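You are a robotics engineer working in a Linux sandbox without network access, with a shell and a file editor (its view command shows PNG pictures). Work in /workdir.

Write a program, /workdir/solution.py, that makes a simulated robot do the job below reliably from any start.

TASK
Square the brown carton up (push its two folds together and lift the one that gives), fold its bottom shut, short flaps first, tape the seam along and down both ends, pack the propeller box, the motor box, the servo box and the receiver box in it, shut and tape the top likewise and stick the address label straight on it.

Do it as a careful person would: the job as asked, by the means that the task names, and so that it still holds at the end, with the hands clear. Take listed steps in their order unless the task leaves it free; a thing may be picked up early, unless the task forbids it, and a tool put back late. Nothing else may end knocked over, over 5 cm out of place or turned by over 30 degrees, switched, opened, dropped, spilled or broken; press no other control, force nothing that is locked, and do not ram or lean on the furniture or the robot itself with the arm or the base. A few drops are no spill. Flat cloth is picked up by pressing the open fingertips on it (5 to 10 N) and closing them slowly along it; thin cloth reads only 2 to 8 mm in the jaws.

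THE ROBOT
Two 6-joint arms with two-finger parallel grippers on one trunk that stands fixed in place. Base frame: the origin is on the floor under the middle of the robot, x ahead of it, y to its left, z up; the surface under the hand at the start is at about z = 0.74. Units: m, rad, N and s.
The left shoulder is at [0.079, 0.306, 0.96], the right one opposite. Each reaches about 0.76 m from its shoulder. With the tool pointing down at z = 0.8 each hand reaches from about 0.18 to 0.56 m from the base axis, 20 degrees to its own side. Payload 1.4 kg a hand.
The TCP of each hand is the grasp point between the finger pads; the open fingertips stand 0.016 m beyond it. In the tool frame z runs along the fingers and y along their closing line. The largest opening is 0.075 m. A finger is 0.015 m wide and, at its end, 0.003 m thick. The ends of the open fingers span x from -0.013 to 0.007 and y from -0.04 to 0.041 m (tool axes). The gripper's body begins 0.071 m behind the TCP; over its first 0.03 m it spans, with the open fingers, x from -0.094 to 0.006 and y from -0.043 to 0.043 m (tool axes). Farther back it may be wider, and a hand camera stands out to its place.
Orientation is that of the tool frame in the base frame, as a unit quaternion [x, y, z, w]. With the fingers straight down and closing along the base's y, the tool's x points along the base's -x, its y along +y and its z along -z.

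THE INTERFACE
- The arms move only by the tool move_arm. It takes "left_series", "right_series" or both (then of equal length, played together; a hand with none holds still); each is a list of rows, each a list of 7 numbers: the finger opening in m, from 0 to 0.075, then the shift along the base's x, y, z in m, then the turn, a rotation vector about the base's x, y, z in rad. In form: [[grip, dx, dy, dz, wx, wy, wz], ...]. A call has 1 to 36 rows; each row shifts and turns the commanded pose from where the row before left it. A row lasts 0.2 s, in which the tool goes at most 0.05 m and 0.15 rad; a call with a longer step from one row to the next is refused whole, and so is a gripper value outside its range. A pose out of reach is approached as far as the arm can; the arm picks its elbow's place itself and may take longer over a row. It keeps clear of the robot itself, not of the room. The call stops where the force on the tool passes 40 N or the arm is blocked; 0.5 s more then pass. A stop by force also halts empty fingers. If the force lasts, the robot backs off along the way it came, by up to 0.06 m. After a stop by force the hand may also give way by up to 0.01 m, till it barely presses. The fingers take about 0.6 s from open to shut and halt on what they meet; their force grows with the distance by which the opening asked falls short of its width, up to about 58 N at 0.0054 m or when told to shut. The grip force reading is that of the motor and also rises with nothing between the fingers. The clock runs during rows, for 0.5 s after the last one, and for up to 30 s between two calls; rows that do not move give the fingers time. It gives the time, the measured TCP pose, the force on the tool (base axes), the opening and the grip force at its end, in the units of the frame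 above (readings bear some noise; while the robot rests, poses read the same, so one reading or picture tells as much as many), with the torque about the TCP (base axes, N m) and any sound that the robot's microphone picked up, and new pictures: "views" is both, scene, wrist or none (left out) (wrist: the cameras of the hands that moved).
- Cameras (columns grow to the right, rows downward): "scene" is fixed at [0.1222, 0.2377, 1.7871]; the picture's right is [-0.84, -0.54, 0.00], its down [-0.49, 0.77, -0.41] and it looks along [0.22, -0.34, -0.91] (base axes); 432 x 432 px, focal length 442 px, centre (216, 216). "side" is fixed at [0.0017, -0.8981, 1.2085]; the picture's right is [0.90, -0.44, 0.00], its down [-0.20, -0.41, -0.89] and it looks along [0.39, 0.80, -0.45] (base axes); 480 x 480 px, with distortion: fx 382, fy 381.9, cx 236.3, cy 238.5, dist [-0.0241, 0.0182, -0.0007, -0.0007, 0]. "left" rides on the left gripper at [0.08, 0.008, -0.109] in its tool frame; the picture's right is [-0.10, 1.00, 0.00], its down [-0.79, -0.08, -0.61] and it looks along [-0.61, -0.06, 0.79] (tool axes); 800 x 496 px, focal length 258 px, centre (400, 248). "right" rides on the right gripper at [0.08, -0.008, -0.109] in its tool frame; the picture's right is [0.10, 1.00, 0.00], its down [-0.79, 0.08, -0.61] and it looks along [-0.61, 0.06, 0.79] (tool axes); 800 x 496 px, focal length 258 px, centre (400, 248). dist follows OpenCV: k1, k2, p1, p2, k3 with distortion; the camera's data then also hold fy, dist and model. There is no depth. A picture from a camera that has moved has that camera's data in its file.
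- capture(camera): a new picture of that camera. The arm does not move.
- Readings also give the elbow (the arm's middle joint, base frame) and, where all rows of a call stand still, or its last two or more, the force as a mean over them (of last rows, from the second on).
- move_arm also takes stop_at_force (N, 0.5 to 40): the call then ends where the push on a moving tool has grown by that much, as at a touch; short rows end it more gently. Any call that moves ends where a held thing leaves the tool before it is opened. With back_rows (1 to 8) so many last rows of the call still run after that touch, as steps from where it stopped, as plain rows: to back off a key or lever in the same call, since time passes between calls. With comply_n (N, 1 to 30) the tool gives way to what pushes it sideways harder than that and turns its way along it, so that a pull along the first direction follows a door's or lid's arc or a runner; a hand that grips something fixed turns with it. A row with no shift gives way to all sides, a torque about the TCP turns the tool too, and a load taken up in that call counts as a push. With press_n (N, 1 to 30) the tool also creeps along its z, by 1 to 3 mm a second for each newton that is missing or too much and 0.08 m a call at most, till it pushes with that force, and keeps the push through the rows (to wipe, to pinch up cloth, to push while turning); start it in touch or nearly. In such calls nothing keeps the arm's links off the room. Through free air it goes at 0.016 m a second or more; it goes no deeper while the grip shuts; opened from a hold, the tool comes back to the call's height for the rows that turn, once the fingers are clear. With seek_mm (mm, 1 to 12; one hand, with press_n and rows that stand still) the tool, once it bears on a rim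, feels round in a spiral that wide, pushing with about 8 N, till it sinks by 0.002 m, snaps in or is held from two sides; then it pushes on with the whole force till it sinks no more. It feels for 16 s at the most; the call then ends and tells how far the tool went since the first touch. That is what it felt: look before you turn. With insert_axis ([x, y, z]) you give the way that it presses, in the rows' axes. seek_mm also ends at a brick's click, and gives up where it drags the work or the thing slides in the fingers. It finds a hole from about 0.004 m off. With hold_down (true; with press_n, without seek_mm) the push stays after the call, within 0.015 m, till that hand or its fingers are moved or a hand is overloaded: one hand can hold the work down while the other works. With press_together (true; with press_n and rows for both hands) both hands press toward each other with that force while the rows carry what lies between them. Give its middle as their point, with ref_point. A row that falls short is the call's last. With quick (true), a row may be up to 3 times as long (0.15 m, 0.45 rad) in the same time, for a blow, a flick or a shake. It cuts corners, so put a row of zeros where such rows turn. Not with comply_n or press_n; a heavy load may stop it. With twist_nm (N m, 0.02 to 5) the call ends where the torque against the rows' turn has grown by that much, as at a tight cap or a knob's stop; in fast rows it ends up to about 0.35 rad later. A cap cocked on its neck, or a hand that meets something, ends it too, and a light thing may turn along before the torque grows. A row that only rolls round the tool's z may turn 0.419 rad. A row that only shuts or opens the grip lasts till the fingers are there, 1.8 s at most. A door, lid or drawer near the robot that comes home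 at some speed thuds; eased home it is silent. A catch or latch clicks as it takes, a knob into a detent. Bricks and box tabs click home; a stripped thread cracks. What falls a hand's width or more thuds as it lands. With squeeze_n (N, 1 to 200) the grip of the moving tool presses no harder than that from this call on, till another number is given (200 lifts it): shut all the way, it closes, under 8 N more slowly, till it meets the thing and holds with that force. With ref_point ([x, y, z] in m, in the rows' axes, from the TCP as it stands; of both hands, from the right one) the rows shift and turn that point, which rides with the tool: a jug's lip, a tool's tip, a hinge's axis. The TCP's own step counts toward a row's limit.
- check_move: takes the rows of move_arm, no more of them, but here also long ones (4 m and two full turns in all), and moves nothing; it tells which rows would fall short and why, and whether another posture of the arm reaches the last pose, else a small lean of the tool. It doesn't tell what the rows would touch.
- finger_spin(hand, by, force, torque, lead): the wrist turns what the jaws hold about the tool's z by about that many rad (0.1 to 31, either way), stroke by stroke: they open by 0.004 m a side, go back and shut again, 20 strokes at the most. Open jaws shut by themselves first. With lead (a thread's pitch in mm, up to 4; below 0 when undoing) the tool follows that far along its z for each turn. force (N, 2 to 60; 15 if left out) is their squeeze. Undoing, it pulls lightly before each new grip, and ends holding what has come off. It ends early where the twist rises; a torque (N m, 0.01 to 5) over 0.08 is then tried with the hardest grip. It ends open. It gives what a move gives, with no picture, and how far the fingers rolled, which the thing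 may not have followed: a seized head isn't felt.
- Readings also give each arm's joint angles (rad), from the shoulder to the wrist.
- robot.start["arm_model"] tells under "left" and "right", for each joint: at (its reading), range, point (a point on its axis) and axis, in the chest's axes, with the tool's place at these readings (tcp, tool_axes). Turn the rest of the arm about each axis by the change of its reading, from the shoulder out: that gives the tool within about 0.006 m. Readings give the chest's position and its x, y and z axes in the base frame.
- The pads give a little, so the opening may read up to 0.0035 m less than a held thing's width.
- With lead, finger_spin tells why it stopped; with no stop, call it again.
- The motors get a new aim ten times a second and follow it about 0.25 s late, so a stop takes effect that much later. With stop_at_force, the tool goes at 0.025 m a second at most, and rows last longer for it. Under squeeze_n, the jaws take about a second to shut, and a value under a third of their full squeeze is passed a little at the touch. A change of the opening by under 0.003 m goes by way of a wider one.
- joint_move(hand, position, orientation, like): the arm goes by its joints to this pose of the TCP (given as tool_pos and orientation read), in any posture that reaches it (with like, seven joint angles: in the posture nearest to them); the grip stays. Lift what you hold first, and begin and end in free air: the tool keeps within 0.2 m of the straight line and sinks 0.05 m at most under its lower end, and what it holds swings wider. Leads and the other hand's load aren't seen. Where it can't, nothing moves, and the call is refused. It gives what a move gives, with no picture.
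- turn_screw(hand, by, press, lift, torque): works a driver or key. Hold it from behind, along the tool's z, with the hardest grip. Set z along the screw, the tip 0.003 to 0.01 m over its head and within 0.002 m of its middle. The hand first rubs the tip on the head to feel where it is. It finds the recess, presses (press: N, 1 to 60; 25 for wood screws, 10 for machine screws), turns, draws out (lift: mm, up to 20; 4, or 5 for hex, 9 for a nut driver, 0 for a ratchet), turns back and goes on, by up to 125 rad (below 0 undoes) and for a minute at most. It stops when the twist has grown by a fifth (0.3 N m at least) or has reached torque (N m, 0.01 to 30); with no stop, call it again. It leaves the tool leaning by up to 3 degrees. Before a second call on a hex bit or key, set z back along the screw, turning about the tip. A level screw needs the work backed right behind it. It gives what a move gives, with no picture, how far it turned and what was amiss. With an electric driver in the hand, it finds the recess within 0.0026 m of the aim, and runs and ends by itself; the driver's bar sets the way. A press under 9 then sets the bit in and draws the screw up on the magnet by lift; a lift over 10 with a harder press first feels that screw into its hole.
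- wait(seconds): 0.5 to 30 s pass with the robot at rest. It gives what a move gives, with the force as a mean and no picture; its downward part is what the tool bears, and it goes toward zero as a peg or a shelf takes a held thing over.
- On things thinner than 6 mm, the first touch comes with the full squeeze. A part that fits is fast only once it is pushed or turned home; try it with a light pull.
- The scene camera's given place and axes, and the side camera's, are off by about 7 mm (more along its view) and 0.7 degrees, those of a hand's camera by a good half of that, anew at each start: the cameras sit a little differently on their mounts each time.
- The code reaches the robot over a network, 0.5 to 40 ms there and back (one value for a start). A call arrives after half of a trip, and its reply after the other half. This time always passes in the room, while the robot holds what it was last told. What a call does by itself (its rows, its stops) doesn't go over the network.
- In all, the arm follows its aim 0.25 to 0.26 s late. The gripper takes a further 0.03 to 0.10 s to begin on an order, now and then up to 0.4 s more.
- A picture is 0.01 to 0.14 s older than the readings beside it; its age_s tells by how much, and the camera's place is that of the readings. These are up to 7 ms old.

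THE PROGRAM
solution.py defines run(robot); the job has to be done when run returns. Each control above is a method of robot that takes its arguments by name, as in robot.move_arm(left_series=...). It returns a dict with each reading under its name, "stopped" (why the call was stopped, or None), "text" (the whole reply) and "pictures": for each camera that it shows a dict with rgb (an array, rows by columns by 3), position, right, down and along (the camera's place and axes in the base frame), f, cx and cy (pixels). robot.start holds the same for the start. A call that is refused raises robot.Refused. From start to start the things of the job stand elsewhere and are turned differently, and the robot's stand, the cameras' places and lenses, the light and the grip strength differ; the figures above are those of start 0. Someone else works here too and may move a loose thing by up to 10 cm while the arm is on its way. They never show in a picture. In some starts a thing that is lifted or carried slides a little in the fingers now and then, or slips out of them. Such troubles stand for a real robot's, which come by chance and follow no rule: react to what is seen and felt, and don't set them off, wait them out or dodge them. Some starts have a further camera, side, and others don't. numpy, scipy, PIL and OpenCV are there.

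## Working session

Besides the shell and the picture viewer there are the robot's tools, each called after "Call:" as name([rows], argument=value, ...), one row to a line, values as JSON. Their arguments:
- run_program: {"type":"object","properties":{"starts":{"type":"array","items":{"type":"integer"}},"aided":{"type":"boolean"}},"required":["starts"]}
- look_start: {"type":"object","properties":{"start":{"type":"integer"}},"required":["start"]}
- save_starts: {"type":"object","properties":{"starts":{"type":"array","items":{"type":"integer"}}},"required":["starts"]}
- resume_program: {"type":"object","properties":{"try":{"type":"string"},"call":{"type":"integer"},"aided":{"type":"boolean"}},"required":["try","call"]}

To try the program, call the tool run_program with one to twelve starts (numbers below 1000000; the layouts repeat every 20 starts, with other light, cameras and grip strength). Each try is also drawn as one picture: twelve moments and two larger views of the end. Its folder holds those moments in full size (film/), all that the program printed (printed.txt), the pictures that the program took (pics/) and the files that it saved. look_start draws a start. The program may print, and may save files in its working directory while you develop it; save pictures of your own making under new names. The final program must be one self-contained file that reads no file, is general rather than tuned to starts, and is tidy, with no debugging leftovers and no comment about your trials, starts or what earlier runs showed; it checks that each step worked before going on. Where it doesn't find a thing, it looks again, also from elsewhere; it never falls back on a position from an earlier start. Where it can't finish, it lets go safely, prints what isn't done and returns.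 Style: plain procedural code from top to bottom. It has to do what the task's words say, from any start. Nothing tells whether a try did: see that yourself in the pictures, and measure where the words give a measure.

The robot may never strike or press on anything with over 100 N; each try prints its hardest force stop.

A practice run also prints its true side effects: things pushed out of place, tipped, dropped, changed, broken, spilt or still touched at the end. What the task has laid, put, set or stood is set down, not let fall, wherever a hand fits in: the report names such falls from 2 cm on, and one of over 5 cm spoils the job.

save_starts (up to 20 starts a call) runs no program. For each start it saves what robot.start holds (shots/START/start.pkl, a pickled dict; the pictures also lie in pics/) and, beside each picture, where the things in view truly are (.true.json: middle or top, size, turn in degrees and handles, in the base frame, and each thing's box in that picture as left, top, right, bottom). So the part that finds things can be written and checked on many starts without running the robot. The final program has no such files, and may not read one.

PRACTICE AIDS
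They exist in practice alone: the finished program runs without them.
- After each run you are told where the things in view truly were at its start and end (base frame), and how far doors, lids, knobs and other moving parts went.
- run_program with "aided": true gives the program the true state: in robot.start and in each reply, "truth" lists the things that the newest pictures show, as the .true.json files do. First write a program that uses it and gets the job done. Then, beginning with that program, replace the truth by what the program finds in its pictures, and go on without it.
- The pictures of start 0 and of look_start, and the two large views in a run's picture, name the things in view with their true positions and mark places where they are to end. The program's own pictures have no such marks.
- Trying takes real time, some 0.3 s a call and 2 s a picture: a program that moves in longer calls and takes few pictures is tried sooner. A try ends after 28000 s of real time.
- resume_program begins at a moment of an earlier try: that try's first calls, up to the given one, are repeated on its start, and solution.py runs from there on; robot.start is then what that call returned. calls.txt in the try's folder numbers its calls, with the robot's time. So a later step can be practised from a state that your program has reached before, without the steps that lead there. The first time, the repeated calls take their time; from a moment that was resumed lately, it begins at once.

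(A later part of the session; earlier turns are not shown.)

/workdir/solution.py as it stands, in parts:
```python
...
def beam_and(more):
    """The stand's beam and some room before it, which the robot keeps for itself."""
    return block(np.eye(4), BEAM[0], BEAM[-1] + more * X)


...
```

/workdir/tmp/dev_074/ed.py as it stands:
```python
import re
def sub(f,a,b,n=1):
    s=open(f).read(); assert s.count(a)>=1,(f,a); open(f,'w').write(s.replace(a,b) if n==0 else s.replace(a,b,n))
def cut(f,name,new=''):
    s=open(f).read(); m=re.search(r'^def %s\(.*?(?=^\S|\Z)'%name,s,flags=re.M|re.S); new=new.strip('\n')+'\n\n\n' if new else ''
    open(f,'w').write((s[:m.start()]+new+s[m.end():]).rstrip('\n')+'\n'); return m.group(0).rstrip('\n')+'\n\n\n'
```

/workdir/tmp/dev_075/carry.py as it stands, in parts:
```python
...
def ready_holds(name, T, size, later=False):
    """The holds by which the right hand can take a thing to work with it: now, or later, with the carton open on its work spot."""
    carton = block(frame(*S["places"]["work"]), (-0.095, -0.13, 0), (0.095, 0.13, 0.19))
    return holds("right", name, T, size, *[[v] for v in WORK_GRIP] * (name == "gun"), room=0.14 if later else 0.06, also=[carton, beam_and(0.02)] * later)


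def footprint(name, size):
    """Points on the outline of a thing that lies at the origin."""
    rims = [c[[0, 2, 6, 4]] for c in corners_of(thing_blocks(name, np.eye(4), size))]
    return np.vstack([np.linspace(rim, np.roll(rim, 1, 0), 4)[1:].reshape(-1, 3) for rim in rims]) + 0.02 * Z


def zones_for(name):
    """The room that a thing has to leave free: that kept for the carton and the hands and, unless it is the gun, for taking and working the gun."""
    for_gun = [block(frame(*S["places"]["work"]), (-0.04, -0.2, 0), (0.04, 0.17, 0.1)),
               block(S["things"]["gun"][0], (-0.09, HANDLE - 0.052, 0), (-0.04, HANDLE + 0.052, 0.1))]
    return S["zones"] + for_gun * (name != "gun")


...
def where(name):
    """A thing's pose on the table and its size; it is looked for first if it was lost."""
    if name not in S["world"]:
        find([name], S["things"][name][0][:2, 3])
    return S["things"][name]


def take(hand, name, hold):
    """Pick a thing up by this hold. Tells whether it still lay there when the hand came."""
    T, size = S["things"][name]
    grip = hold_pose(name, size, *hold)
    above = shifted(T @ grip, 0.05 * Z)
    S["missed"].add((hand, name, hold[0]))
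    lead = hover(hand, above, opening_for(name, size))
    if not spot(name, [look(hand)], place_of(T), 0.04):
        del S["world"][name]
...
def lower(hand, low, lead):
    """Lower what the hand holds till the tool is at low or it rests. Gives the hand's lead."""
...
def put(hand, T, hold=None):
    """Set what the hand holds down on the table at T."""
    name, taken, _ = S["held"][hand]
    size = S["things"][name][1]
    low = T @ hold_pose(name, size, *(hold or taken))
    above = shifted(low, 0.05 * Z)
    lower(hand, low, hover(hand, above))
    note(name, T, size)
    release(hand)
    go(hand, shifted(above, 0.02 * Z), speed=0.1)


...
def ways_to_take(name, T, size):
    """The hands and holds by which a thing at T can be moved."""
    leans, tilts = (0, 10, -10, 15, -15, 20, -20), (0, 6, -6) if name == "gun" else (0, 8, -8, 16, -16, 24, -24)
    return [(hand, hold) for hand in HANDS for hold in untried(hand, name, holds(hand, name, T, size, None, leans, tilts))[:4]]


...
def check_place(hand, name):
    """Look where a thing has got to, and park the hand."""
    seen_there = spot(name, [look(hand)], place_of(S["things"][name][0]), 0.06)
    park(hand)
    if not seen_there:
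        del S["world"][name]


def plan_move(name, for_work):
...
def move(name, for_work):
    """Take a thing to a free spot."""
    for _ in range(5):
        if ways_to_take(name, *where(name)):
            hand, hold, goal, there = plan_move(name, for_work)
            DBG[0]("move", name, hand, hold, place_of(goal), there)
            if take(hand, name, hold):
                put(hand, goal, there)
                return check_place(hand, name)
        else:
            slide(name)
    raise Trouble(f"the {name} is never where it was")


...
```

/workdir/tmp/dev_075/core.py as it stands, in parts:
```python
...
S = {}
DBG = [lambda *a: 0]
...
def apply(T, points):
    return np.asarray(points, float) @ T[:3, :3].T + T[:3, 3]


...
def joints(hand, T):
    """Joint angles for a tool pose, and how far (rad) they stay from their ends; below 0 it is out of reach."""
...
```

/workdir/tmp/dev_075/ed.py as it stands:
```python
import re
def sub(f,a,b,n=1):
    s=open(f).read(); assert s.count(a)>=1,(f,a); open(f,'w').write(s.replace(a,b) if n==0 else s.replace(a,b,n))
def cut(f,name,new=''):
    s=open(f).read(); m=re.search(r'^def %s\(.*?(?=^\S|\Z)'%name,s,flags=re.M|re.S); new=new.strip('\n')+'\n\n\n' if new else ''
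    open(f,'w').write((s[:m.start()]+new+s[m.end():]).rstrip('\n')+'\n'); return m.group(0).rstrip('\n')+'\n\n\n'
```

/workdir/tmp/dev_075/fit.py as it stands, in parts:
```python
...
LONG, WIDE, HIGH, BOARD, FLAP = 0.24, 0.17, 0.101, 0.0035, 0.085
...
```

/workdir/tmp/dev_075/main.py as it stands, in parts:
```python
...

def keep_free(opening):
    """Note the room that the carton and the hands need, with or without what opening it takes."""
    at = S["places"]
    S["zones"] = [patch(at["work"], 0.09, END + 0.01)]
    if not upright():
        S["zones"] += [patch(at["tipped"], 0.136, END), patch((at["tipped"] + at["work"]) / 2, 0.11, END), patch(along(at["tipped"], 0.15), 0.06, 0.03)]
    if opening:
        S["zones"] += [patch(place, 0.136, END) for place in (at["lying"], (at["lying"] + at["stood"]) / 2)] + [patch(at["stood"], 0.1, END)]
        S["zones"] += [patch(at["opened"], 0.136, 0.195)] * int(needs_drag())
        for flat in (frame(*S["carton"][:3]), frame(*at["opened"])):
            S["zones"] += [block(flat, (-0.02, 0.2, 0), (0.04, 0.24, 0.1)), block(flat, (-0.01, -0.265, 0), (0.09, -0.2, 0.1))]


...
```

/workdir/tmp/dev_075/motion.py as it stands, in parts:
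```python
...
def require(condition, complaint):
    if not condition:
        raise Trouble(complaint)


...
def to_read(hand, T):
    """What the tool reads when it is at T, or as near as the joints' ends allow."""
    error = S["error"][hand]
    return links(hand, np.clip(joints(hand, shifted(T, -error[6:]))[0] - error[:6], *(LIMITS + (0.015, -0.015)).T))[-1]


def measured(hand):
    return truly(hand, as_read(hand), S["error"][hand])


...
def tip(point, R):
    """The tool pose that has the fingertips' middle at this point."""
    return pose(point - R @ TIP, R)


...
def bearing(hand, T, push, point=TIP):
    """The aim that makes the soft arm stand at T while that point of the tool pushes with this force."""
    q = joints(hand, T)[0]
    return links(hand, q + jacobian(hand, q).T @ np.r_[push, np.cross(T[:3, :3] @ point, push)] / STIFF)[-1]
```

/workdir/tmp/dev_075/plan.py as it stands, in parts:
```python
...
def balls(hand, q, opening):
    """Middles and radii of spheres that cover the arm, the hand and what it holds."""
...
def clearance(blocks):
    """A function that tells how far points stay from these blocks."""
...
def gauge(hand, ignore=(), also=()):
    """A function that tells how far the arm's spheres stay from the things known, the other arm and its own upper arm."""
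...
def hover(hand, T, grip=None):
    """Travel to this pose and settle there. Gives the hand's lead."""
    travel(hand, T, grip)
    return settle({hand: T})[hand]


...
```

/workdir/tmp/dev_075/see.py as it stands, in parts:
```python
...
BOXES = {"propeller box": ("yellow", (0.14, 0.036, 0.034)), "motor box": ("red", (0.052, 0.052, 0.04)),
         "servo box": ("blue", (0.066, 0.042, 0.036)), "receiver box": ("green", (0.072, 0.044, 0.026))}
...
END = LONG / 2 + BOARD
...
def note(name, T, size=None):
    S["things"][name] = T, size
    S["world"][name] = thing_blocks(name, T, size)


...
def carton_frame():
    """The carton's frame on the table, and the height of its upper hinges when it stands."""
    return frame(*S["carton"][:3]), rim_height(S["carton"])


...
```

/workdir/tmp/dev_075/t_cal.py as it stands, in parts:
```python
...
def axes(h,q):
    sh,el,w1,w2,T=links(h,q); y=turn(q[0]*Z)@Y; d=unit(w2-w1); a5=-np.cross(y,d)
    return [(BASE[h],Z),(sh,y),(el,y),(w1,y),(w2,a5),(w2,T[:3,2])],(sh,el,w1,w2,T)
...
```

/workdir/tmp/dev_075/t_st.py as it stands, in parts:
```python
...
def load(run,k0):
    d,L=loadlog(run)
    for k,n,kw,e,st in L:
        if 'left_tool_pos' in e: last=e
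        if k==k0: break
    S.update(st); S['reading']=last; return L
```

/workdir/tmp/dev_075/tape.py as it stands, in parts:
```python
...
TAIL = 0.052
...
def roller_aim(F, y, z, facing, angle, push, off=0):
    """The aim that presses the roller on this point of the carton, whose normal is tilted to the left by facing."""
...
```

```bash
cd /workdir/dev; sed -n '/^def note/,/^def table_edges/p' see.py | head -120; grep -n "^def " see.py handle.py | cut -d'(' -f1 | awk '{print $1,$2}' | tr '\n' ' '
```

```text
def note(name, T, size=None):
    S["things"][name] = T, size
    S["world"][name] = thing_blocks(name, T, size)


def spot(name, views, near, span):
    """Look for a thing on the table in these views, within span of near. Notes it and tells whether it is there."""
    if name in BOXES:
        a, b, c = BOXES[name][1]
        sizes = sorted({(a, b, c), (a, c, b), (b, c, a)}, key=lambda size: size != S["things"].get(name, (None, (a, b, c)))[1])
        shapes = [(size, range(-45, 45, 15) if size[0] == size[1] else range(-90, 90, 15)) for size in sizes if size[2] < 0.08]
    else:
        shapes = [(None, range(-180, 180, 10) if name == "gun" else range(-80, 81, 10))]
    alike = corners_of(S["world"].get({"motor box": "gun", "gun": "motor box"}.get(name), []))
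    views = [dict(view, hidden=view["hidden"] | paint(view, alike, 3)) for view in views]
    colour, found = colour_of(name), []
    for size, yaws in shapes:
        faces, yaws = faces_of(name, size), np.radians(yaws) + near[2]
        place, score = match(views, colour, faces, match(views, colour, faces, near, span, yaws)[0], 0.03, yaws)
        place, share, doubt = fit_shape(views, colour, lambda x: apply(frame(*x), faces), place, [0.02, 0.02, 0.3])
        DBG[0]("spot", name, place, score, share, doubt)
        if score > 0.35 and share > 0.55 and (doubt < (0.004, 0.004, 0.08)).all():
            found.append((share - 0.15 * bool(found), frame(*place), size))
        if share > 0.7:
            break
    if found:
        note(name, *max(found, key=lambda f: f[0])[1:])
    return bool(found)


def vantage(hand, target, distance, elsewhere=0, facing=Z):
    """A pose from which the hand's camera sees the target, which faces that way."""
    chance, clear, home = np.random.default_rng(elsewhere), gauge(hand), joints(hand, parking(hand))[0]
    now, best = (aimed(hand) @ S["mount"][hand])[:3, 3], (-np.inf, parking(hand))
    for azimuth, slope, roll, down, far in chance.uniform([0, 20, 0, 14, 0.85], [360, 60, 360, 28, 1.25], (400, 5)):
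        d = rot(Z, azimuth) @ rot(Y, slope) @ Z * distance * far
        if unit(d) @ facing > 0.5 and np.linalg.norm(target + d - now) > 0.12 * bool(elsewhere):
            T = pose(target + d, aim(-d, Z) @ rot(Z, roll) @ rot(X, -down)) @ inv(S["mount"][hand])
            q, room = joints(hand, T)
            if room > 0.15:
                score = min(clear(*balls(hand, q, OPEN)).min(), 0.06) - 0.006 * np.linalg.norm(q - home)
                best = max(best, (score, T), key=lambda b: b[0])
    return best[1]


def find(names, near):
    """Look for these things round a place, and again from elsewhere and farther off till they are found."""
    for k, side in enumerate((0, 0, 0.2, -0.2, 0.45, -0.45)):
        target = np.array([near[0], np.clip(near[1] + side, -0.6, 0.4), TABLE])
        hand = HANDS[int(target[1] < -0.08)]
        travel(hand, vantage(hand, target, 0.3 + 0.02 * k, k))
        views = [look(hand)]
        park(hand)
        views.insert(0, look("scene"))
        names = [name for name in names if not spot(name, views, np.r_[target[:2], 0], 0.3)]
        if not names:
            return views
    raise Trouble(f"the {names[0]} is not found")


def table_edges(views):
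see.py:11:def box_corners see.py:15:def box_faces see.py:19:def gun_faces see.py:26:def label_faces see.py:31:def faces_of see.py:38:def colour_of see.py:42:def thing_blocks see.py:52:def note see.py:57:def spot see.py:82:def vantage see.py:97:def find see.py:112:def table_edges see.py:133:def carton_faces see.py:150:def rim_height see.py:154:def carton_frame see.py:159:def shear see.py:163:def flaps see.py:167:def lying see.py:171:def expect see.py:181:def fit_carton see.py:191:def check_things see.py:206:def card_area see.py:215:def best_fit see.py:229:def see_carton see.py:247:def check_unmoved handle.py:8:def bed handle.py:13:def expect_opened handle.py:18:def leaning handle.py:24:def at_folds handle.py:32:def choose_pitches handle.py:49:def push_folds handle.py:58:def meet_folds handle.py:81:def drag handle.py:93:def on_top handle.py:99:def bend_over handle.py:116:def bend_again handle.py:124:def open_up handle.py:149:def clamp_axes handle.py:155:def clamp_and_carry handle.py:205:def pinch_pose handle.py:211:def set_square 
```

```bash
cd /workdir/dev; cat tape.py
```

```text
from flaps import *

TAIL = 0.052


def gun_grip():
    """The tool's pose relative to the middle of the gun that it holds."""
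    return shifted(S["held"]["right"][2], -GUN_HEIGHT * Z)


def check_grip():
    """Look how the gun lies in the jaws, and allow for a small shift."""
    name, hold, grip = S["held"]["right"]
    hub = faces_of(name, None)[6:]
    shift, share, _ = fit_shape([look("right", False)], "red", lambda x: apply(measured("right") @ inv(grip), hub + x), np.zeros(3), [0.006] * 3)
    DBG[0]("grip", shift, share)
    require(share > 0.5 and np.linalg.norm(shift) < 0.012, "the gun has slid in the jaws")
    S["held"]["right"] = name, hold, shifted(grip, -shift)


def gun_at(F, y, z, angle):
    """The gun's pose with its roller here in the seam's plane and its handle raised by this angle from the way it goes."""
    R = rot(X, angle) @ np.column_stack([-Y, Z, -X])
    return F @ pose([0, y, z] - R @ ROLLER, R)


def flaps_held(F, top, height, push=0):
    return bearing("left", F @ tip([0, 0.075, top + BOARD + 0.004 + height], axes(-90, 42, 0)), -push * Z)


def carton_held(F, top, height, push=0):
    return bearing("left", F @ tip([0.062, 0.065, top + BOARD + 0.004 + height], axes(-125, 51, -42)), push * (0.15 * F[:3, 1] - Z))


def press_down(place, F, top, opening, push):
    """Lower the left hand onto the carton's top till it bears on it with this force."""
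    lead = hover("left", place(F, top, 0.06), opening)
    go("left", *[shifted(place(F, top, h, p), lead) for h, p in ((0.035, 0), (0.015, 4), (0, 5), (0, push))], speed=0.05)


def let_up(place, F, top):
    go("left", place(F, top, 0.01), place(F, top, 0.05), speed=0.1)
    park("left")


def roller_aim(F, y, z, facing, angle, push, off=0):
    """The aim that presses the roller on this point of the carton, whose normal is tilted to the left by facing."""
    roller, middle = apply(inv(gun_grip()), [ROLLER, ROLL])
    normal = rot(X, -facing) @ Z
    T = gun_at(F, *([y, z] + (0.012 + off) * normal[1:]), angle) @ gun_grip()
    T = bearing("right", shifted(T, F[:3, :3] @ S["lead"]), 4.5 * Z, middle)
    return bearing("right", T, -push * F[:3, :3] @ normal, roller)


def roll(F, *steps, speed=0.04):
    """Take the roller through these steps, keeping it over the seam. Gives its place on the carton."""
    go("right", *[roller_aim(F, *step) for step in steps], speed=speed, spin=0.4)
    require(holding("right"), "the gun has slipped out")
    now = apply(inv(F) @ measured("right") @ inv(gun_grip()), ROLLER)
    S["lead"][0] -= 0.6 * now[0]
    DBG[0]("roll", steps[-1], now, S["lead"])
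    return now


def tape_on(F, top):
    """Hold the flaps shut, start the tape on the right end and roll it up over the edge onto them."""
    up, start = top + BOARD, top + BOARD - TAIL
    lead = S["lead"] = np.zeros(3)
    travel("right", roller_aim(F, -END, start, -90, 120, 0, 0.032))
    check_unmoved()
    press_down(flaps_held, F, top, 0.06, 13)
    check_grip()
    lead[2] = start - roll(F, (-END, start, -90, 120, 0, 0.018))[2]
    roll(F, (-END, start, -90, 120, 0, 0.008))
    roll(F, (-END, start, -90, 120, 8))
    DBG[0]("show", "tape starts")
    roll(F, (-END, start + 0.01, -90, 120, 8))
    S["heard"] = ""
    wall = roll(F, (-END, up - 0.02, -90, 120, 8))[1]
    require(any(roll(F, (-END, up + rise, -90, 112, 6))[1] > wall + 0.012 for rise in (-0.006, 0, 0.006, 0.012, 0.018, 0.024)),
            "the roller does not climb onto the carton")
    lead[2] = 0
    roll(F, (-END + 0.02, up, 0, 100, 0, 0.004))
    roll(F, (-END + 0.02, up, 0, 95, 0, -0.003), (-END + 0.024, up, 0, 90, 9))
    roll(F, (-0.07, up, 0, 82, 9))
    require(roll(F, (-0.04, up, 0, 80, 9))[1] > -0.07, "the roller does not run along the seam")
    expect(upper=90)
    let_up(flaps_held, F, top)


def tape_off(F, top):
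    """Roll the tape on to the left end and down it, and cut it there."""
    up, low = top + BOARD, 36
    roll(F, (0.02, up, 0, 60, 9))
    S["lead"][1] = 0.08 - roll(F, (0.08, up, 0, low, 8))[1]
    press_down(carton_held, F, top, 0, 18)
    level = roll(F, (0.095, up, 0, low, 8))[2]
    require(any(roll(F, (END + beyond, up, 0, low, 7, -0.002))[2] < level - 0.008 for beyond in (-0.008, 0, 0.008, 0.016, 0.024)), "the roller does not leave the top")
    edge, S["lead"][1] = level - 0.012, 0
    for off in (0.004, 0.014, 0.024):
        sag = edge - 0.024 - roll(F, (END, edge - 0.004, 90, low, 0, off + 0.012), (END, edge - 0.024, 90, low, 0, off))[2]
        if sag > -0.008:
            break
    S["lead"][2] = sag
    roll(F, (END, edge - 0.024, 90, low, 0, -0.004), (END, edge - 0.028, 90, low, 8), speed=0.03)
    roll(F, (END, edge - 0.04, 90, low, 8), speed=0.03)
    torn = "snap" in S["heard"]
    tail = edge - roll(F, (END, edge - TAIL, 90, low, 8), speed=0.03)[2]
    S["strips"].append("flawed" if torn or tail < 0.03 else "whole")
    DBG[0]("show", "tape down")
    roll(F, (END, edge - TAIL, 90, low, 0, 0.004))
    let_up(carton_held, F, top)
    roll(F, (END, edge - TAIL, 90, 66, 1))
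    roll(F, (END, up - 0.04, 90, 66, 0, 0.06), (END, up + 0.06, 90, 70, 0, 0.06), speed=0.1)


def tape_share(views, points, across, normal):
    """How much of this line, on a face with this normal, differs in colour from the card on both sides, or None if the views show too little."""
    strips, votes = points + np.array([-0.058, 0, 0.058])[:, None, None] * across, np.zeros(len(points))
    for view in views:
        if unit(view["T"][:3, 3] - points.mean(0)) @ normal > 0.45:
            redness = table_map(view, "redness", strips)
            if redness[::2].any():
                votes += (redness[1] != 0) * np.where(np.abs(redness[1] - np.median(redness[::2][redness[::2] != 0])) > 0.022, 1, -0.45)
    return (votes[votes != 0] > 0).mean() if (votes != 0).mean() > 0.6 else None


def taped():
    """Look whether tape runs along the seam and down both ends."""
    views, (F, top) = see_carton(), carton_frame()
    stretches = [("right", np.linspace([0, -0.11, 0], [0, 0.11, 0], 24), Z)]
    stretches += [(hand, np.linspace([0, s * END, -0.012], [0, s * END, -0.03], 8), s * F[:3, 1]) for hand, s in zip(HANDS, (1, -1))]
    for hand, points, normal in stretches:
        points = apply(F, points + (top + BOARD) * Z)
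        for k in range(4):
            share = tape_share(views, points, F[:3, 0], normal)
            DBG[0]("taped", normal, share)
            if (share or 0) > 0.7:
                break
            if k == 3 or (k and share is not None):
                return False
            travel(hand, vantage(hand, points.mean(0), 0.24, k, normal))
            views.append(look(hand))
            park(hand)
    S["guesses"] = []
    expect(upper=90)
    return True


def tape_seam():
    fetch("gun")
    F, top = carton_frame()
    tape_on(F, top)
    tape_off(F, top)
    put_away("right")


def sealed():
    """Whether a whole strip, or two flawed ones over each other, are seen to hold the flaps."""
    return ("whole" in S["strips"] or len(S["strips"]) > 1) and taped()
```

```bash
cd /workdir/dev; python3 - <<'E'
from ed import *
sub('carry.py','''    if not seen_there:
        del S["world"][name]
''','''    if not seen_there:
        del S["world"][name]
        where(name)
''')
sub('carry.py','''    lower(hand, low, hover(hand, above))
    note(name, T, size)
''','''    lower(hand, low, hover(hand, above))
    require(measured(hand)[2, 3] < low[2, 3] + 0.016, f"something lies where the {name} is to go")
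    note(name, T, size)
''')
sub('main.py','''    keep_free(opening)
    for name in ("gun", *BOXES):
        if name not in S["packed"]:
            T, size = where(name)
            clear = clearance(zones_for(name))(apply(T, footprint(name, size))).min()
            DBG[0]("room", name, clear)
            if clear < 0.006 or (opening and name in BOXES and T[1, 3] < -0.08 and not ready_holds(name, T, size, True)):
                move(name, False)
''','''    keep_free(opening)
    for name in loose_things():
        T, size = where(name)
        clear = clearance(zones_for(name))(apply(T, footprint(name, size))).min()
        DBG[0]("room", name, clear)
        if clear < 0.006 or (opening and name in BOXES and T[1, 3] < -0.08 and not ready_holds(name, T, size, True)):
            move(name, False)
''')
sub('carry.py','''def take(hand, name, hold):''','''def loose_things():
    """The names of the things that lie about, each with its place known."""
    names = [name for name in ("gun", *BOXES) if name not in S["packed"]]
    for name in names:
        where(name)
    return names


def take(hand, name, hold):''')
E
cat pack.py; sed -n '/^def check_things/,$p' see.py; cat t_st.py t_arms.py; grep -h "put<\|lower<" ../runs/07[45]*/log.txt | head -3
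```

```text
from tape import *

LANES = {"propeller box": 0.036, "motor box": -0.024, "servo box": -0.024, "receiver box": 0.036}


def in_carton(name):
    """Look into the carton for this box."""
    F, top = carton_frame()
    travel("right", F @ pose([0, -0.008, 0.25], rot(Y, -12) @ aim(-Z, -Y)))
    for view in (look("right"), look("scene")):
        mouth = paint(view, [apply(F, cuboid((-WIDE / 2, -LONG / 2, top), (WIDE / 2, LONG / 2, top)))])
        far = np.linalg.norm(view["T"][:3, 3] - F[:3, 3])
        area = (tint(view, BOXES[name][0])[..., 1] > 0.5)[mouth > view["hidden"]].sum() * (far / view["f"]) ** 2
        DBG[0]("inside", name, area)
        if area > 0.0005:
            return True
    return False


def stow(name):
    """Put a box into the carton, on what is in its lane. The hand only just fits the carton's length."""
    fetch(name)
    F, lane, size = carton_frame()[0], LANES[name], S["things"][name][1]
    floor = 2 * BOARD + sum(S["things"][other][1][2] for other in S["packed"] if LANES[other] == lane)
    depth = apply(inv(S["held"]["right"][2]), cuboid(*box_corners(size)))[:, 2].max()
    tilt = 0 if lane < 0 else 10 if floor < 0.02 else 5
    at = lambda y, z, tilt=tilt: F @ pose([lane, -y, z], rot(Y, -tilt) @ aim(-Z, -Y))
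    above, entry, low = at(0.008, 0.25, 12), at(0.008, 0.125), at(-0.014, floor + depth + 0.0003 * tilt + 0.001)
    lead = hover("right", above)
    require(holding("right"), f"the {name} has slipped out")
    check_unmoved()
    go("right", shifted(at(0.008, 0.18), lead), shifted(entry, lead), speed=0.1)
    lead = settle({"right": entry})["right"]
    go("right", shifted(at(-0.014, 0.1), lead), speed=0.06)
    lead = lower("right", low, lead)
    release("right")
    go("right", *[shifted(T, lead) for T in (at(-0.014, 0.1), entry, at(0.008, 0.18), above)], speed=0.1)


def pack(name):
    if name in S["world"] or not in_carton(name):
        stow(name)
        require(in_carton(name), f"the {name} is not in the carton")
    S["packed"].append(name)
    see_carton()
def check_things(views):
    """Look for the things that are no longer where they were noted."""
    scene = views[0]
    hidden = scene["hidden"] | paint(scene, carton_faces(S["carton"]), 3)
    for name in ("gun", *BOXES):
        if name in S["world"]:
            T, size = S["things"][name]
            shown = paint(scene, apply(T, faces_of(name, size))) > hidden
            like = tint(scene, colour_of(name))[..., 1][shown]
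            if len(like) > 100 and like.mean() < 0.4:
                DBG[0]("moved", name, like.mean())
                if not spot(name, views, place_of(T), 0.15):
                    del S["world"][name]


def card_area(views, x):
    """The area by which card outweighs table and paper where these views should show the carton."""
    area = 0
    for view in views:
        card, table, paper = (tint(view, colour)[..., 1][paint(view, carton_faces(x)) > view["hidden"]].sum() for colour in ("brown", "table", "white"))
        area += (card - table - paper) * (np.linalg.norm(view["T"][:3, 3] - np.r_[x[:2], TABLE + 0.08]) / view["f"]) ** 2
    return area


def best_fit(views):
    """Of the states expected of the carton, the one that suits these views best, and the share of its outline that they show."""
    guesses = [x for k, x in enumerate(S["guesses"]) if all(np.abs(x - newer).max() > 0.02 for newer in S["guesses"][:k])]
    best = (None, 0, -np.inf)
    for search in (False, True):
        for x in guesses:
            if not search or best[1] < 0.75:
                fitted, share, _ = fit_carton(views, x, search)
                merit = share + 10 * card_area(views, fitted)
                DBG[0]("guess", x, fitted, share, merit)
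                best = (fitted, share, merit) if merit > best[2] + 0.05 else best
    return best[:2]


def see_carton():
    """Measure the carton from three sides, and tell which of the states expected of it since the last look it is in. Gives the views."""
    for k in range(3):
        for hand in HANDS:
            travel(hand, vantage(hand, np.r_[S["carton"][:2], TABLE + 0.08], 0.38, k))
        views = [look(hand) for hand in HANDS]
        park(*HANDS)
        views.insert(0, look("scene"))
        x, share = best_fit(views)
        DBG[0]("carton", x, share)
        if share > 0.5 - 0.075 * k:
            S["carton"], S["guesses"] = x, []
            expect()
            check_things(views)
            return views
    raise Trouble("the carton is not found as it should be")


def check_unmoved():
    """Make sure that no bare table shows where the carton should be."""
    view = look("scene")
    inside = cv2.erode(paint(view, carton_faces(S["carton"])), np.ones((5, 5))) > view["hidden"]
    bare = cv2.morphologyEx((inside & (tint(view, "table")[..., 1] > 0.5)).astype(np.uint8), cv2.MORPH_OPEN, np.ones((3, 3))).sum()
    DBG[0]("bare", bare)
    require(bare < 80, "the carton has moved")
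from data import *
from main import *
np.set_printoptions(precision=3,suppress=True,linewidth=200)
def load(run,k0):
    d,L=loadlog(run)
    for k,n,kw,e,st in L:
        if 'left_tool_pos' in e: last=e
        if k==k0: break
    S.update(st); S['reading']=last; return L
import sys
from data import *
from main import *
np.set_printoptions(precision=3,suppress=True,linewidth=200)
for run in sys.argv[1:]:
  d,L=loadlog(run); lines={int(l.split()[0][1:]):l for l in open(d+'/log.txt') if l.startswith('#')}; prev=None
  for k,name,kw,e,st in L:
    if name=='move_arm':
        if 'tape_off' in lines[k] and 'right_series' in kw:
            S.update(st); S['reading']=e
            C,r=balls('left',joints('left',st['sent']['left'])[0],0); P,R=balls('right',joints('right',st['sent']['right'])[0],0.022); D=np.linalg.norm(C[:,None]-P,axis=2)-r[:,None]-R
            own=(np.arange(63)<37)|(np.arange(63)>=52); Do=np.where(own,D,1); Dl=np.where(own,1,D)
            if D.min()<0.015: print(run,k,'own %.0f'%(Do.min()*1e3),[int(v) for v in np.unravel_index(Do.argmin(),D.shape)],'load %.0f'%(Dl.min()*1e3),[int(v) for v in np.unravel_index(Dl.argmin(),D.shape)],'SHORT' if 'short by' in lines[k] else '',S['carton'][:3],round(carton_frame()[1],2))
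#67 t=130 lower<put R e=-5,4,1 a=1 F=-1,1,-2 g=21.6 
#68 t=130 lower<put R e=-6,4,1 a=1 F=-1,1,-3 g=21.6 
#69 t=131 lower<put R e=-5,2,1 a=1 F=0,1,-4 g=21.6 
```

```bash
cd /workdir/dev; python3 - <<'E'
from ed import *
sub('carry.py','''    for _ in range(5):
        if ways_to_take(name, *where(name)):''','''    for _ in range(5):
        if name in loose_things() and ways_to_take(name, *where(name)):''')
E
python3 t_arms.py $(ls ../runs | grep -E '^07[45]_') | awk '{k=$1" "$NF; if(!(k in m)||$4<m[k]){m[k]=$4; l[k]=$0}} END{for(k in l) print l[k]}' | sort; ./G 075_start112 640 664 | cut -c1-170
```

```text
074_start100 355 own 38 [42, 12] load 4 [44, 48]  [ 0.392 -0.152  0.59 ] 0.19
074_start100 802 own 36 [44, 19] load 13 [43, 48]  [ 0.392 -0.168  0.458] 0.1
074_start101 331 own 43 [46, 7] load 8 [44, 48]  [ 0.387 -0.128  0.563] 0.19
074_start101 716 own 13 [46, 7] load 18 [44, 48]  [ 0.387 -0.131  0.444] 0.1
074_start102 280 own 33 [46, 7] load 3 [44, 48]  [ 0.389 -0.123  0.579] 0.19
074_start102 669 own 7 [46, 7] load 17 [46, 48]  [ 0.388 -0.128  0.433] 0.1
074_start103 282 own 46 [44, 19] load 8 [44, 48]  [ 0.387 -0.152  0.578] 0.19
074_start103 692 own 43 [44, 19] load 14 [43, 48]  [ 0.389 -0.155  0.436] 0.1
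074_start104 329 own 62 [41, 12] load 12 [13, 43]  [ 0.368 -0.151  0.584] 0.19
074_start104 703 own 35 [33, 0] load 14 [33, 46]  [ 0.375 -0.157  0.444] 0.1
074_start105 305 own 48 [44, 19] load 14 [44, 48]  [ 0.389 -0.154  0.589] 0.19
074_start105 680 own 42 [44, 19] load 13 [43, 48]  [ 0.398 -0.159  0.467] 0.1
074_start106 279 own 45 [45, 7] load 7 [44, 48]  [ 0.399 -0.149  0.582] 0.19
074_start106 673 own 29 [46, 7] load 6 [44, 48]  [ 0.403 -0.156  0.459] 0.1
074_start107 321 own 40 [42, 12] load 7 [44, 48]  [ 0.383 -0.151  0.579] 0.19
074_start107 719 own 31 [44, 19] load 15 [43, 48]  [ 0.402 -0.155  0.472] 0.1
074_start108 278 own 52 [44, 19] load 13 [44, 48]  [ 0.386 -0.144  0.578] 0.19
074_start109 302 own 45 [42, 12] load 11 [44, 48]  [ 0.388 -0.149  0.567] 0.19
074_start109 732 own 37 [46, 7] load 10 [44, 48]  [ 0.401 -0.16   0.476] 0.1
074_start110 274 own 35 [44, 19] load 8 [43, 48]  [ 0.391 -0.151  0.572] 0.19
074_start110 651 own 44 [44, 19] load 15 [13, 43]  [ 0.386 -0.156  0.475] 0.1
074_start111 314 own 54 [43, 19] load 11 [13, 43]  [ 0.367 -0.13   0.591] 0.19
074_start111 797 own 43 [43, 19] load 12 [13, 43]  [ 0.376 -0.137  0.445] 0.1
075_start112 274 own 50 [42, 12] load 14 [44, 48]  [ 0.402 -0.153  0.619] 0.19
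075_start112 661 own 11 [45, 19] load -8 [45, 48] SHORT [ 0.414 -0.164  0.415] 0.1
075_start113 298 own 52 [42, 12] load 12 [44, 48]  [ 0.387 -0.148  0.585] 0.19
075_start115 284 own 35 [46, 7] load 4 [44, 48]  [ 0.389 -0.12   0.566] 0.19
075_start115 696 own 8 [46, 7] load 17 [46, 48]  [ 0.387 -0.126  0.428] 0.1
075_start117 255 own 31 [44, 19] load 3 [43, 48]  [ 0.389 -0.15   0.557] 0.19
075_start117 654 own 27 [44, 19] load 15 [13, 43]  [ 0.398 -0.151  0.446] 0.1
075_start119 250 own 46 [42, 12] load 12 [44, 48]  [ 0.39  -0.153  0.594] 0.19
075_start119 630 own 36 [44, 19] load 14 [43, 48]  [ 0.393 -0.154  0.445] 0.1
075_start124 345 own 63 [41, 12] load 12 [13, 43]  [ 0.366 -0.154  0.62 ] 0.19
075_start124 716 own 58 [43, 19] load 11 [13, 43]  [ 0.377 -0.16   0.478] 0.1
075_start131 321 own 38 [44, 19] load 10 [43, 48]  [ 0.367 -0.123  0.559] 0.19
075_start131 684 own 49 [43, 19] load 10 [13, 43]  [ 0.377 -0.131  0.496] 0.1
#640 t=1150 roll<tape_on R e=21,-28,-3 a=15 F=3,-9,-4 g=21.9  !['rip']
  > roll (-0.1235, 0.056000000000000015, -90, 120, 8) [ 0.    -0.13   0.058] [-0.001  0.     0.   ]
  > show tape starts mid 0.412 -0.165 0.052 yaw -65 tilt 90 BB=90 BT=90 FB=90 FT=90 LT=90 LW=88 RB=90 RT=90
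#643 t=1151 roll<tape_on R e=21,-27,-4 a=15 F=4,-7,-8 g=21.9 
  > roll (-0.1235, 0.06600000000000002, -90, 120, 8) [ 0.001 -0.13   0.066] [-0.001  0.     0.   ]
#644 t=1152 roll<tape_on R e=21,-27,-4 a=15 F=4,-7,-6 g=21.9  !['rip']
  > roll (-0.1235, 0.08800000000000001, -90, 120, 8) [ 0.001 -0.13   0.089] [-0.002  0.     0.   ]
#645 t=1154 roll<tape_on R e=16,-19,3 a=9 F=5,-8,-2 g=21.9  !['rip']
  > roll (-0.1235, 0.10200000000000001, -90, 112, 6) [ 0.003 -0.124  0.114] [-0.004  0.     0.   ]
#646 t=1154 roll<tape_on R e=9,-10,-4 a=4 F=1,-1,-5 g=21.9 
  > roll (-0.1235, 0.10800000000000001, -90, 112, 6) [-0.008 -0.1    0.122] [0.001 0.    0.   ]
#647 t=1156 roll<tape_on R e=0,0,-12 a=4 F=4,-3,-3 g=21.9 
  > roll (-0.1035, 0.10800000000000001, 0, 100, 0, 0.004) [ 0.01  -0.107  0.132] [-0.005  0.     0.   ]
#648 t=1159 roll<tape_on R e=9,-0,17 a=4 F=2,-1,5 g=21.9 
  > roll (-0.0995, 0.10800000000000001, 0, 90, 9) [-0.006 -0.098  0.116] [-0.002  0.     0.   ]
#649 t=1161 roll<tape_on R e=13,-1,24 a=6 F=1,-1,6 g=21.9  !['rip']
  > roll (-0.07, 0.10800000000000001, 0, 82, 9) [-0.003 -0.073  0.115] [-0.  0.  0.]
#650 t=1162 roll<tape_on R e=14,-0,26 a=6 F=2,-1,5 g=21.9  !['rip']
  > roll (-0.04, 0.10800000000000001, 0, 80, 9) [-0.001 -0.046  0.115] [0. 0. 0.]
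#651 t=1164 let_up<tape_on L e=1,-3,2 a=1 F=0,-0,-1 g=60.5 
#652 t=1168 travel<park L e=4,-0,3 a=1 F=1,0,1 g=60.5 
#653 t=1172 roll<tape_off R e=8,-0,16 a=3 F=-0,-2,2 g=21.9  !['rip, rip, rip']
  > roll (0.02, 0.10800000000000001, 0, 60, 9) [-0.004  0.014  0.114] [0.003 0.    0.   ]
#654 t=1176 roll<tape_off R e=4,-8,-0 a=5 F=0,-3,3 g=21.9  !['rip, rip']
  > roll (0.08, 0.10800000000000001, 0, 36, 8) [-0.001  0.076  0.114] [0.003 0.    0.   ]
#655 t=1179 travel<hover L e=-2,4,2 a=1 F=-5,3,-0 g=0.0 
#656 t=1180 settle<hover L e=-2,3,3 a=1 F=-5,4,-0 g=0.0 
#657 t=1183 press_down<tape_off L e=0,-27,37 a=10 F=3,-1,20 g=0.0 
#658 t=1184 roll<tape_off R e=4,-5,2 a=4 F=0,-3,2 g=21.9  !['rip']
  > roll (0.095, 0.10800000000000001, 0, 36, 8) [0.004 0.101 0.113] [0.001 0.004 0.   ]
#659 t=1185 roll<tape_off R e=4,-6,0 a=4 F=0,-3,3 g=21.9  !['rip']
  > roll (0.11549999999999999, 0.10800000000000001, 0, 36, 7, -0.002) [0.002 0.118 0.114] [-0.001  0.004  0.   ]
#660 t=1186 roll<tape_off R e=5,-7,0 a=4 F=-0,-3,1 g=21.9 
  > roll (0.1235, 0.10800000000000001, 0, 36, 7, -0.002) [0.002 0.125 0.114] [-0.002  0.004  0.   ]
#661 t=1187 roll<tape_off R e=9,-13,1 a=4 F=-0,-3,1 g=21.9  !['row 1 (row 1: the arm would meet the other arm; short by 0.004 m and 0.0 rad)']
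Trouble: an arm fell short
  > TROUBLE an arm fell short @ play<go<roll<<genexpr><tape_off<tape_seam
  > show trouble mid 0.411 -0.165 0.052 yaw -66 tilt 90 BB=90 BT=90 FB=90 FT=90 LT=90 LW=88 RT=90
#664 t=1188 withdraw<back_off L e=-1,-2,7 a=1 F=-5,2,0 g=0.0 
```

```bash
cd /workdir/dev; cat > t_held.py <<'E'
from t_st import *
import itertools
def ev(F,top,az,lean,roll,x=0.062,y=0.065):
    up=top+BOARD
    T=bearing("left",F@tip([x,y,up+0.004],axes(az,lean,roll)),18*(0.15*F[:3,1]-Z)); q,room=joints('left',to_read('left',T)); C,r=balls('left',q,0)
    room=min(room,joints('left',F@tip([x,y,up+0.064],axes(az,lean,roll)))[1])
    out=[]
    for step in ((0.095,up,0,36,8),(END+0.016,up,0,36,7,-0.002),(END,up-0.004,90,36,0,0.026),(END,up-0.03,90,36,8),(END,up-TAIL,90,36,8)):
        P,R=balls('right',joints('right',to_read('right',roller_aim(F,*step)))[0],0.022); D=np.linalg.norm(C[:,None]-P,axis=2)-r[:,None]-R; out.append(D.min())
    return min(out)*1000,room,(gauge('left',('right','carton'))(C,r)).min()*1000
cases=[('075_start112',658),('074_start102',279),('074_start102',668),('075_start117',254),('075_start124',344),('075_start131',683)]
res={}
for run,k in cases:
    load(run,k); F,top=carton_frame()
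    for c in itertools.product((-115,-125,-135,-145,-155),(42,51,58),(-25,-42,-60)): res.setdefault(c,[]).append(ev(F,top,*c))
for c,v in res.items():
    v=np.array(v)
    if v[:,1].min()>-0.1 and (v[:,0].min()>-2 or c==(-125,51,-42)): print(c,'clear',v[:,0].round(),'room',v[:,1].round(2),'world',v[:,2].min().round())
E
python3 t_held.py
```

```text
(-125, 51, -42) clear [-7.  1. -8.  1. 15. 11.] room [0.37 0.69 0.63 0.7  0.77 0.66] world 65.0
```

```bash
cd /workdir/dev; python3 - <<'E'
import re
s=open('t_held.py').read()
s=s.replace("out.append(D.min())","out.append((D.min(),np.unravel_index(D.argmin(),D.shape)))").replace("return min(out)*1000,room,","return min(out)[0]*1000,room,min(out)[1][0],min(out)[1][1],")
s=s.replace("(-115,-125,-135,-145,-155),(42,51,58),(-25,-42,-60)","(-85,-95,-105,-115,-125,-135,-145),(35,42,51,60,68),(-42,)")
s=s[:s.index("for c,v in res")]+'''for c,v in sorted(res.items(),key=lambda cv:-np.array(cv[1])[:,0].min())[:22]:
    v=np.array(v); print(c,'clear',v[:,0].round(),'room',v[:,1].min().round(2),v[:,2].astype(int),v[:,3].astype(int))
'''
open('t_held.py','w').write(s)
E
python3 t_held.py
```

```text
(-115, 42, -42) clear [-2. -3. -3.  1.  2.  3.] room 0.46 [43 44 46 43 33 13] [48 48 19 48 46 43]
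(-115, 51, -42) clear [-2.  2.  5. -5. 13.  3.] room 0.71 [43 44 46 43 13 13] [48 48 19 48 43 43]
(-125, 60, -42) clear [-7.  4. -4.  2. 16. 13.] room 0.47 [44 44 46 43 13 13] [48 48 19 48 43 43]
(-125, 68, -42) clear [-7.  5. -1.  1. 17. 14.] room 0.34 [44 44 46 43 13 13] [48 48 19 48 43 43]
(-115, 60, -42) clear [-1. -2.  9. -7. 14.  4.] room 0.57 [43 43 46 43 14 13] [48 48 19 48 43 43]
(-115, 68, -42) clear [-4. -3.  5. -8. 15.  3.] room 0.46 [43 43 43 43 16 42] [48 48 48 48 43 48]
(-125, 51, -42) clear [-7.  1. -8.  1. 15. 11.] room 0.37 [44 44 46 44 13 13] [48 48 19 48 43 43]
(-105, 51, -42) clear [-2. -9.  4. -9.  5. -4.] room 0.82 [43 43 42 42 14 27] [48 48 48 48 43 45]
(-105, 42, -42) clear [ -4.  -2.   6. -12. -10. -10.] room 0.78 [43 43 33 33 33 33] [48 48 45  1  0  1]
(-115, 35, -42) clear [-15.  -5. -12. -14. -14. -10.] room 0.17 [44 44 46 33 33 33] [48 48 19 46 46 46]
(-95, 42, -42) clear [ -8.  -8.  -6. -18. -18. -18.] room 0.88 [33 43 36 33 33 35] [ 1 48 42  2  1 42]
(-105, 60, -42) clear [-10. -14.  -6. -19.   4.  -8.] room 0.71 [43 43 42 42 16 42] [48 48 48 48 43 48]
(-105, 68, -42) clear [-20. -15.  -8. -19.   6. -13.] room 0.61 [43 43 42 42 16 42] [48 48 48 48 43 48]
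(-95, 51, -42) clear [-18. -16. -11. -22.  -3. -15.] room 0.96 [42 43 42 42 16 27] [48 48 48 48 43 45]
(-125, 42, -42) clear [-24.  -5. -16.  -7.  14.   9.] room 0.09 [45 46 46 44 13 13] [48 48 19 48 43 43]
(-135, 68, -42) clear [-26.   2. -25.   3.  24.   7.] room 0.15 [45 46 46 44 12 46] [48 48 48 48 43 48]
(-105, 35, -42) clear [ -6. -10.  -8. -27. -28. -26.] room 0.45 [33 33 33 33 33 33] [41 41 41  0 41  0]
(-85, 42, -42) clear [-18. -20. -21. -25. -25. -29.] room 0.94 [35 35 35 34 35 35] [45 42 42 42 42 42]
(-145, 68, -42) clear [-17.   4. -30.  -6.  33. -26.] room -0.74 [45 46 46 45 12 46] [48 48 48 48 43 48]
(-135, 60, -42) clear [-33.  -1. -22.   0.  23.   9.] room 0.01 [45 46 46 44 12 46] [48 48 48 48 43 48]
(-95, 35, -42) clear [-26. -21. -22. -33. -31. -33.] room 0.65 [33 33 33 36 33 36] [ 0 42 42 41  1 41]
(-135, 51, -42) clear [-35.  -6. -21.  -4.  21.   5.] room -0.16 [45 46 46 44 12 46] [48 48 19 48 43 19]
```

```bash
cd /workdir/dev; grep -H "up, low = \|low = [0-9]" ../runs/*/solution.py | sed 's/..\/runs\///; s/_start[0-9]*\/solution.py//' | uniq | awk '{k=$NF; if(k!=p) print; p=k}'; cat > t_held.py <<'E'
from t_st import *
import itertools
def ev(F,top,az,lean,low,y,roll=-42,x=0.062):
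    up=top+BOARD
    T=bearing("left",F@tip([x,y,up+0.004],axes(az,lean,roll)),18*(0.15*F[:3,1]-Z)); q,room=joints('left',to_read('left',T)); C,r=balls('left',q,0)
    out=[];beam=[]
    for step in ((0.095,up,0,low,8),(END+0.016,up,0,low,7,-0.002),(END,up-0.004,90,low,0,0.026),(END,up-0.03,90,low,8),(END,up-TAIL,90,low,8)):
        qq,rr=joints('right',to_read('right',roller_aim(F,*step))); P,R=balls('right',qq,0.022); D=np.linalg.norm(C[:,None]-P,axis=2)-r[:,None]-R; out.append(D.min()); room=min(room,rr)
        beam.append((clearance([beam_and(0)])(P)-R).min())
    return min(out)*1000,room,min(beam)*1000
cases=[('075_start112',658),('074_start102',279),('074_start102',668),('075_start117',254),('075_start124',344),('075_start131',683)]
for run,k in cases:
    load(run,k); F,top=carton_frame(); print(run,k,S['carton'][:3])
    for low in (36,32,28):
      for y in (0.065,0.045,0.08):
        best=max((ev(F,top,az,lean,low,y)+(az,lean) for az in (-105,-115,-125,-135) for lean in (45,52,60)),key=lambda v:v[0]-100*(v[1]<0.05))
        print('  ',low,y,np.round(best,1),end=';')
      print()
E
python3 t_held.py
```

```text
067:    up, low = top + BOARD, 26 if top > 0.15 else 34
069:    up, low = top + BOARD, 26 if top > 0.15 else 36
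075_start112 658 [ 0.414 -0.164  0.415]
   36 0.065 [  -1.1    0.3   51.7 -115.    60. ];   36 0.045 [  -7.1    0.3   51.7 -115.    52. ];   36 0.08 [   3.7    0.3   51.7 -105.    45. ];
   32 0.065 [   7.     0.3   44.8 -115.    52. ];   32 0.045 [  -0.2    0.3   44.8 -115.    60. ];   32 0.08 [  11.4    0.3   44.8 -115.    45. ];
   28 0.065 [  13.5    0.2   37.4 -115.    60. ];   28 0.045 [   5.2    0.2   37.4 -105.    60. ];   28 0.08 [  17.9    0.2   37.4 -115.    60. ];
074_start102 279 [ 0.389 -0.123  0.579]
   36 0.065 [   3.7    0.3  116.5 -125.    60. ];   36 0.045 [   0.8    0.3  116.5 -125.    60. ];   36 0.08 [   8.     0.3  116.5 -125.    60. ];
   32 0.065 [   6.7    0.2  110.4 -115.    60. ];   32 0.045 [   1.1    0.2  110.4 -115.    60. ];   32 0.08 [  11.3    0.2  110.4 -115.    52. ];
   28 0.065 [  11.     0.2  103.4 -105.    52. ];   28 0.045 [   3.8    0.2  103.4 -105.    60. ];   28 0.08 [  14.     0.2  103.4 -115.    60. ];
074_start102 668 [ 0.388 -0.128  0.433]
   36 0.065 [  10.3    0.2   36.  -105.    45. ];   36 0.045 [   4.7    0.2   36.  -105.    52. ];   36 0.08 [  13.3    0.2   36.  -115.    60. ];
   32 0.065 [  12.8    0.1   29.5 -105.    52. ];   32 0.045 [   7.7    0.1   29.5 -105.    60. ];   32 0.08 [  15.6    0.1   29.5 -115.    60. ];
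   28 0.065 [  13.     0.1   22.4 -105.    60. ];   28 0.045 [  11.8    0.1   22.4 -105.    60. ];   28 0.08 [  14.     0.1   22.4 -115.    60. ];
075_start117 254 [ 0.389 -0.15   0.557]
   36 0.065 [   2.3    0.3  117.1 -125.    52. ];   36 0.045 [  -2.8    0.3  117.1 -125.    60. ];   36 0.08 [   4.9    0.3  117.1 -135.    60. ];
   32 0.065 [   9.6    0.3  110.7 -125.    60. ];   32 0.045 [   4.3    0.3  110.7 -125.    60. ];   32 0.08 [  11.2    0.3  110.7 -135.    60. ];
   28 0.065 [   7.3    0.3  101.7 -125.    60. ];   28 0.045 [   7.     0.3  101.7 -125.    60. ];   28 0.08 [  10.5    0.3  101.7 -125.    60. ];
075_start124 344 [ 0.366 -0.154  0.62 ]
   36 0.065 [  22.7    0.3  106.6 -135.    60. ];   36 0.045 [  27.7    0.3  106.6 -135.    60. ];   36 0.08 [  21.6    0.3  106.6 -135.    60. ];
   32 0.065 [  20.4    0.3  100.6 -135.    60. ];   32 0.045 [  20.6    0.3  100.6 -135.    60. ];   32 0.08 [  19.     0.3  100.6 -135.    60. ];
   28 0.065 [  18.4    0.2   93.8 -135.    60. ];   28 0.045 [  15.1    0.2   93.8 -125.    60. ];   28 0.08 [  16.8    0.2   93.8 -135.    60. ];
075_start131 683 [ 0.377 -0.131  0.496]
   36 0.065 [  12.6    0.2   31.7 -125.    60. ];   36 0.045 [  14.1    0.2   31.7 -125.    60. ];   36 0.08 [  15.5    0.2   31.7 -135.    60. ];
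   32 0.065 [  10.6    0.2   25.  -125.    60. ];   32 0.045 [  14.2    0.2   25.  -125.    60. ];   32 0.08 [  14.7    0.2   25.  -135.    60. ];
   28 0.065 [   9.7    0.2   17.7 -135.    60. ];   28 0.045 [  14.2    0.2   17.7 -125.    60. ];   28 0.08 [  13.5    0.2   17.7 -135.    60. ];
```

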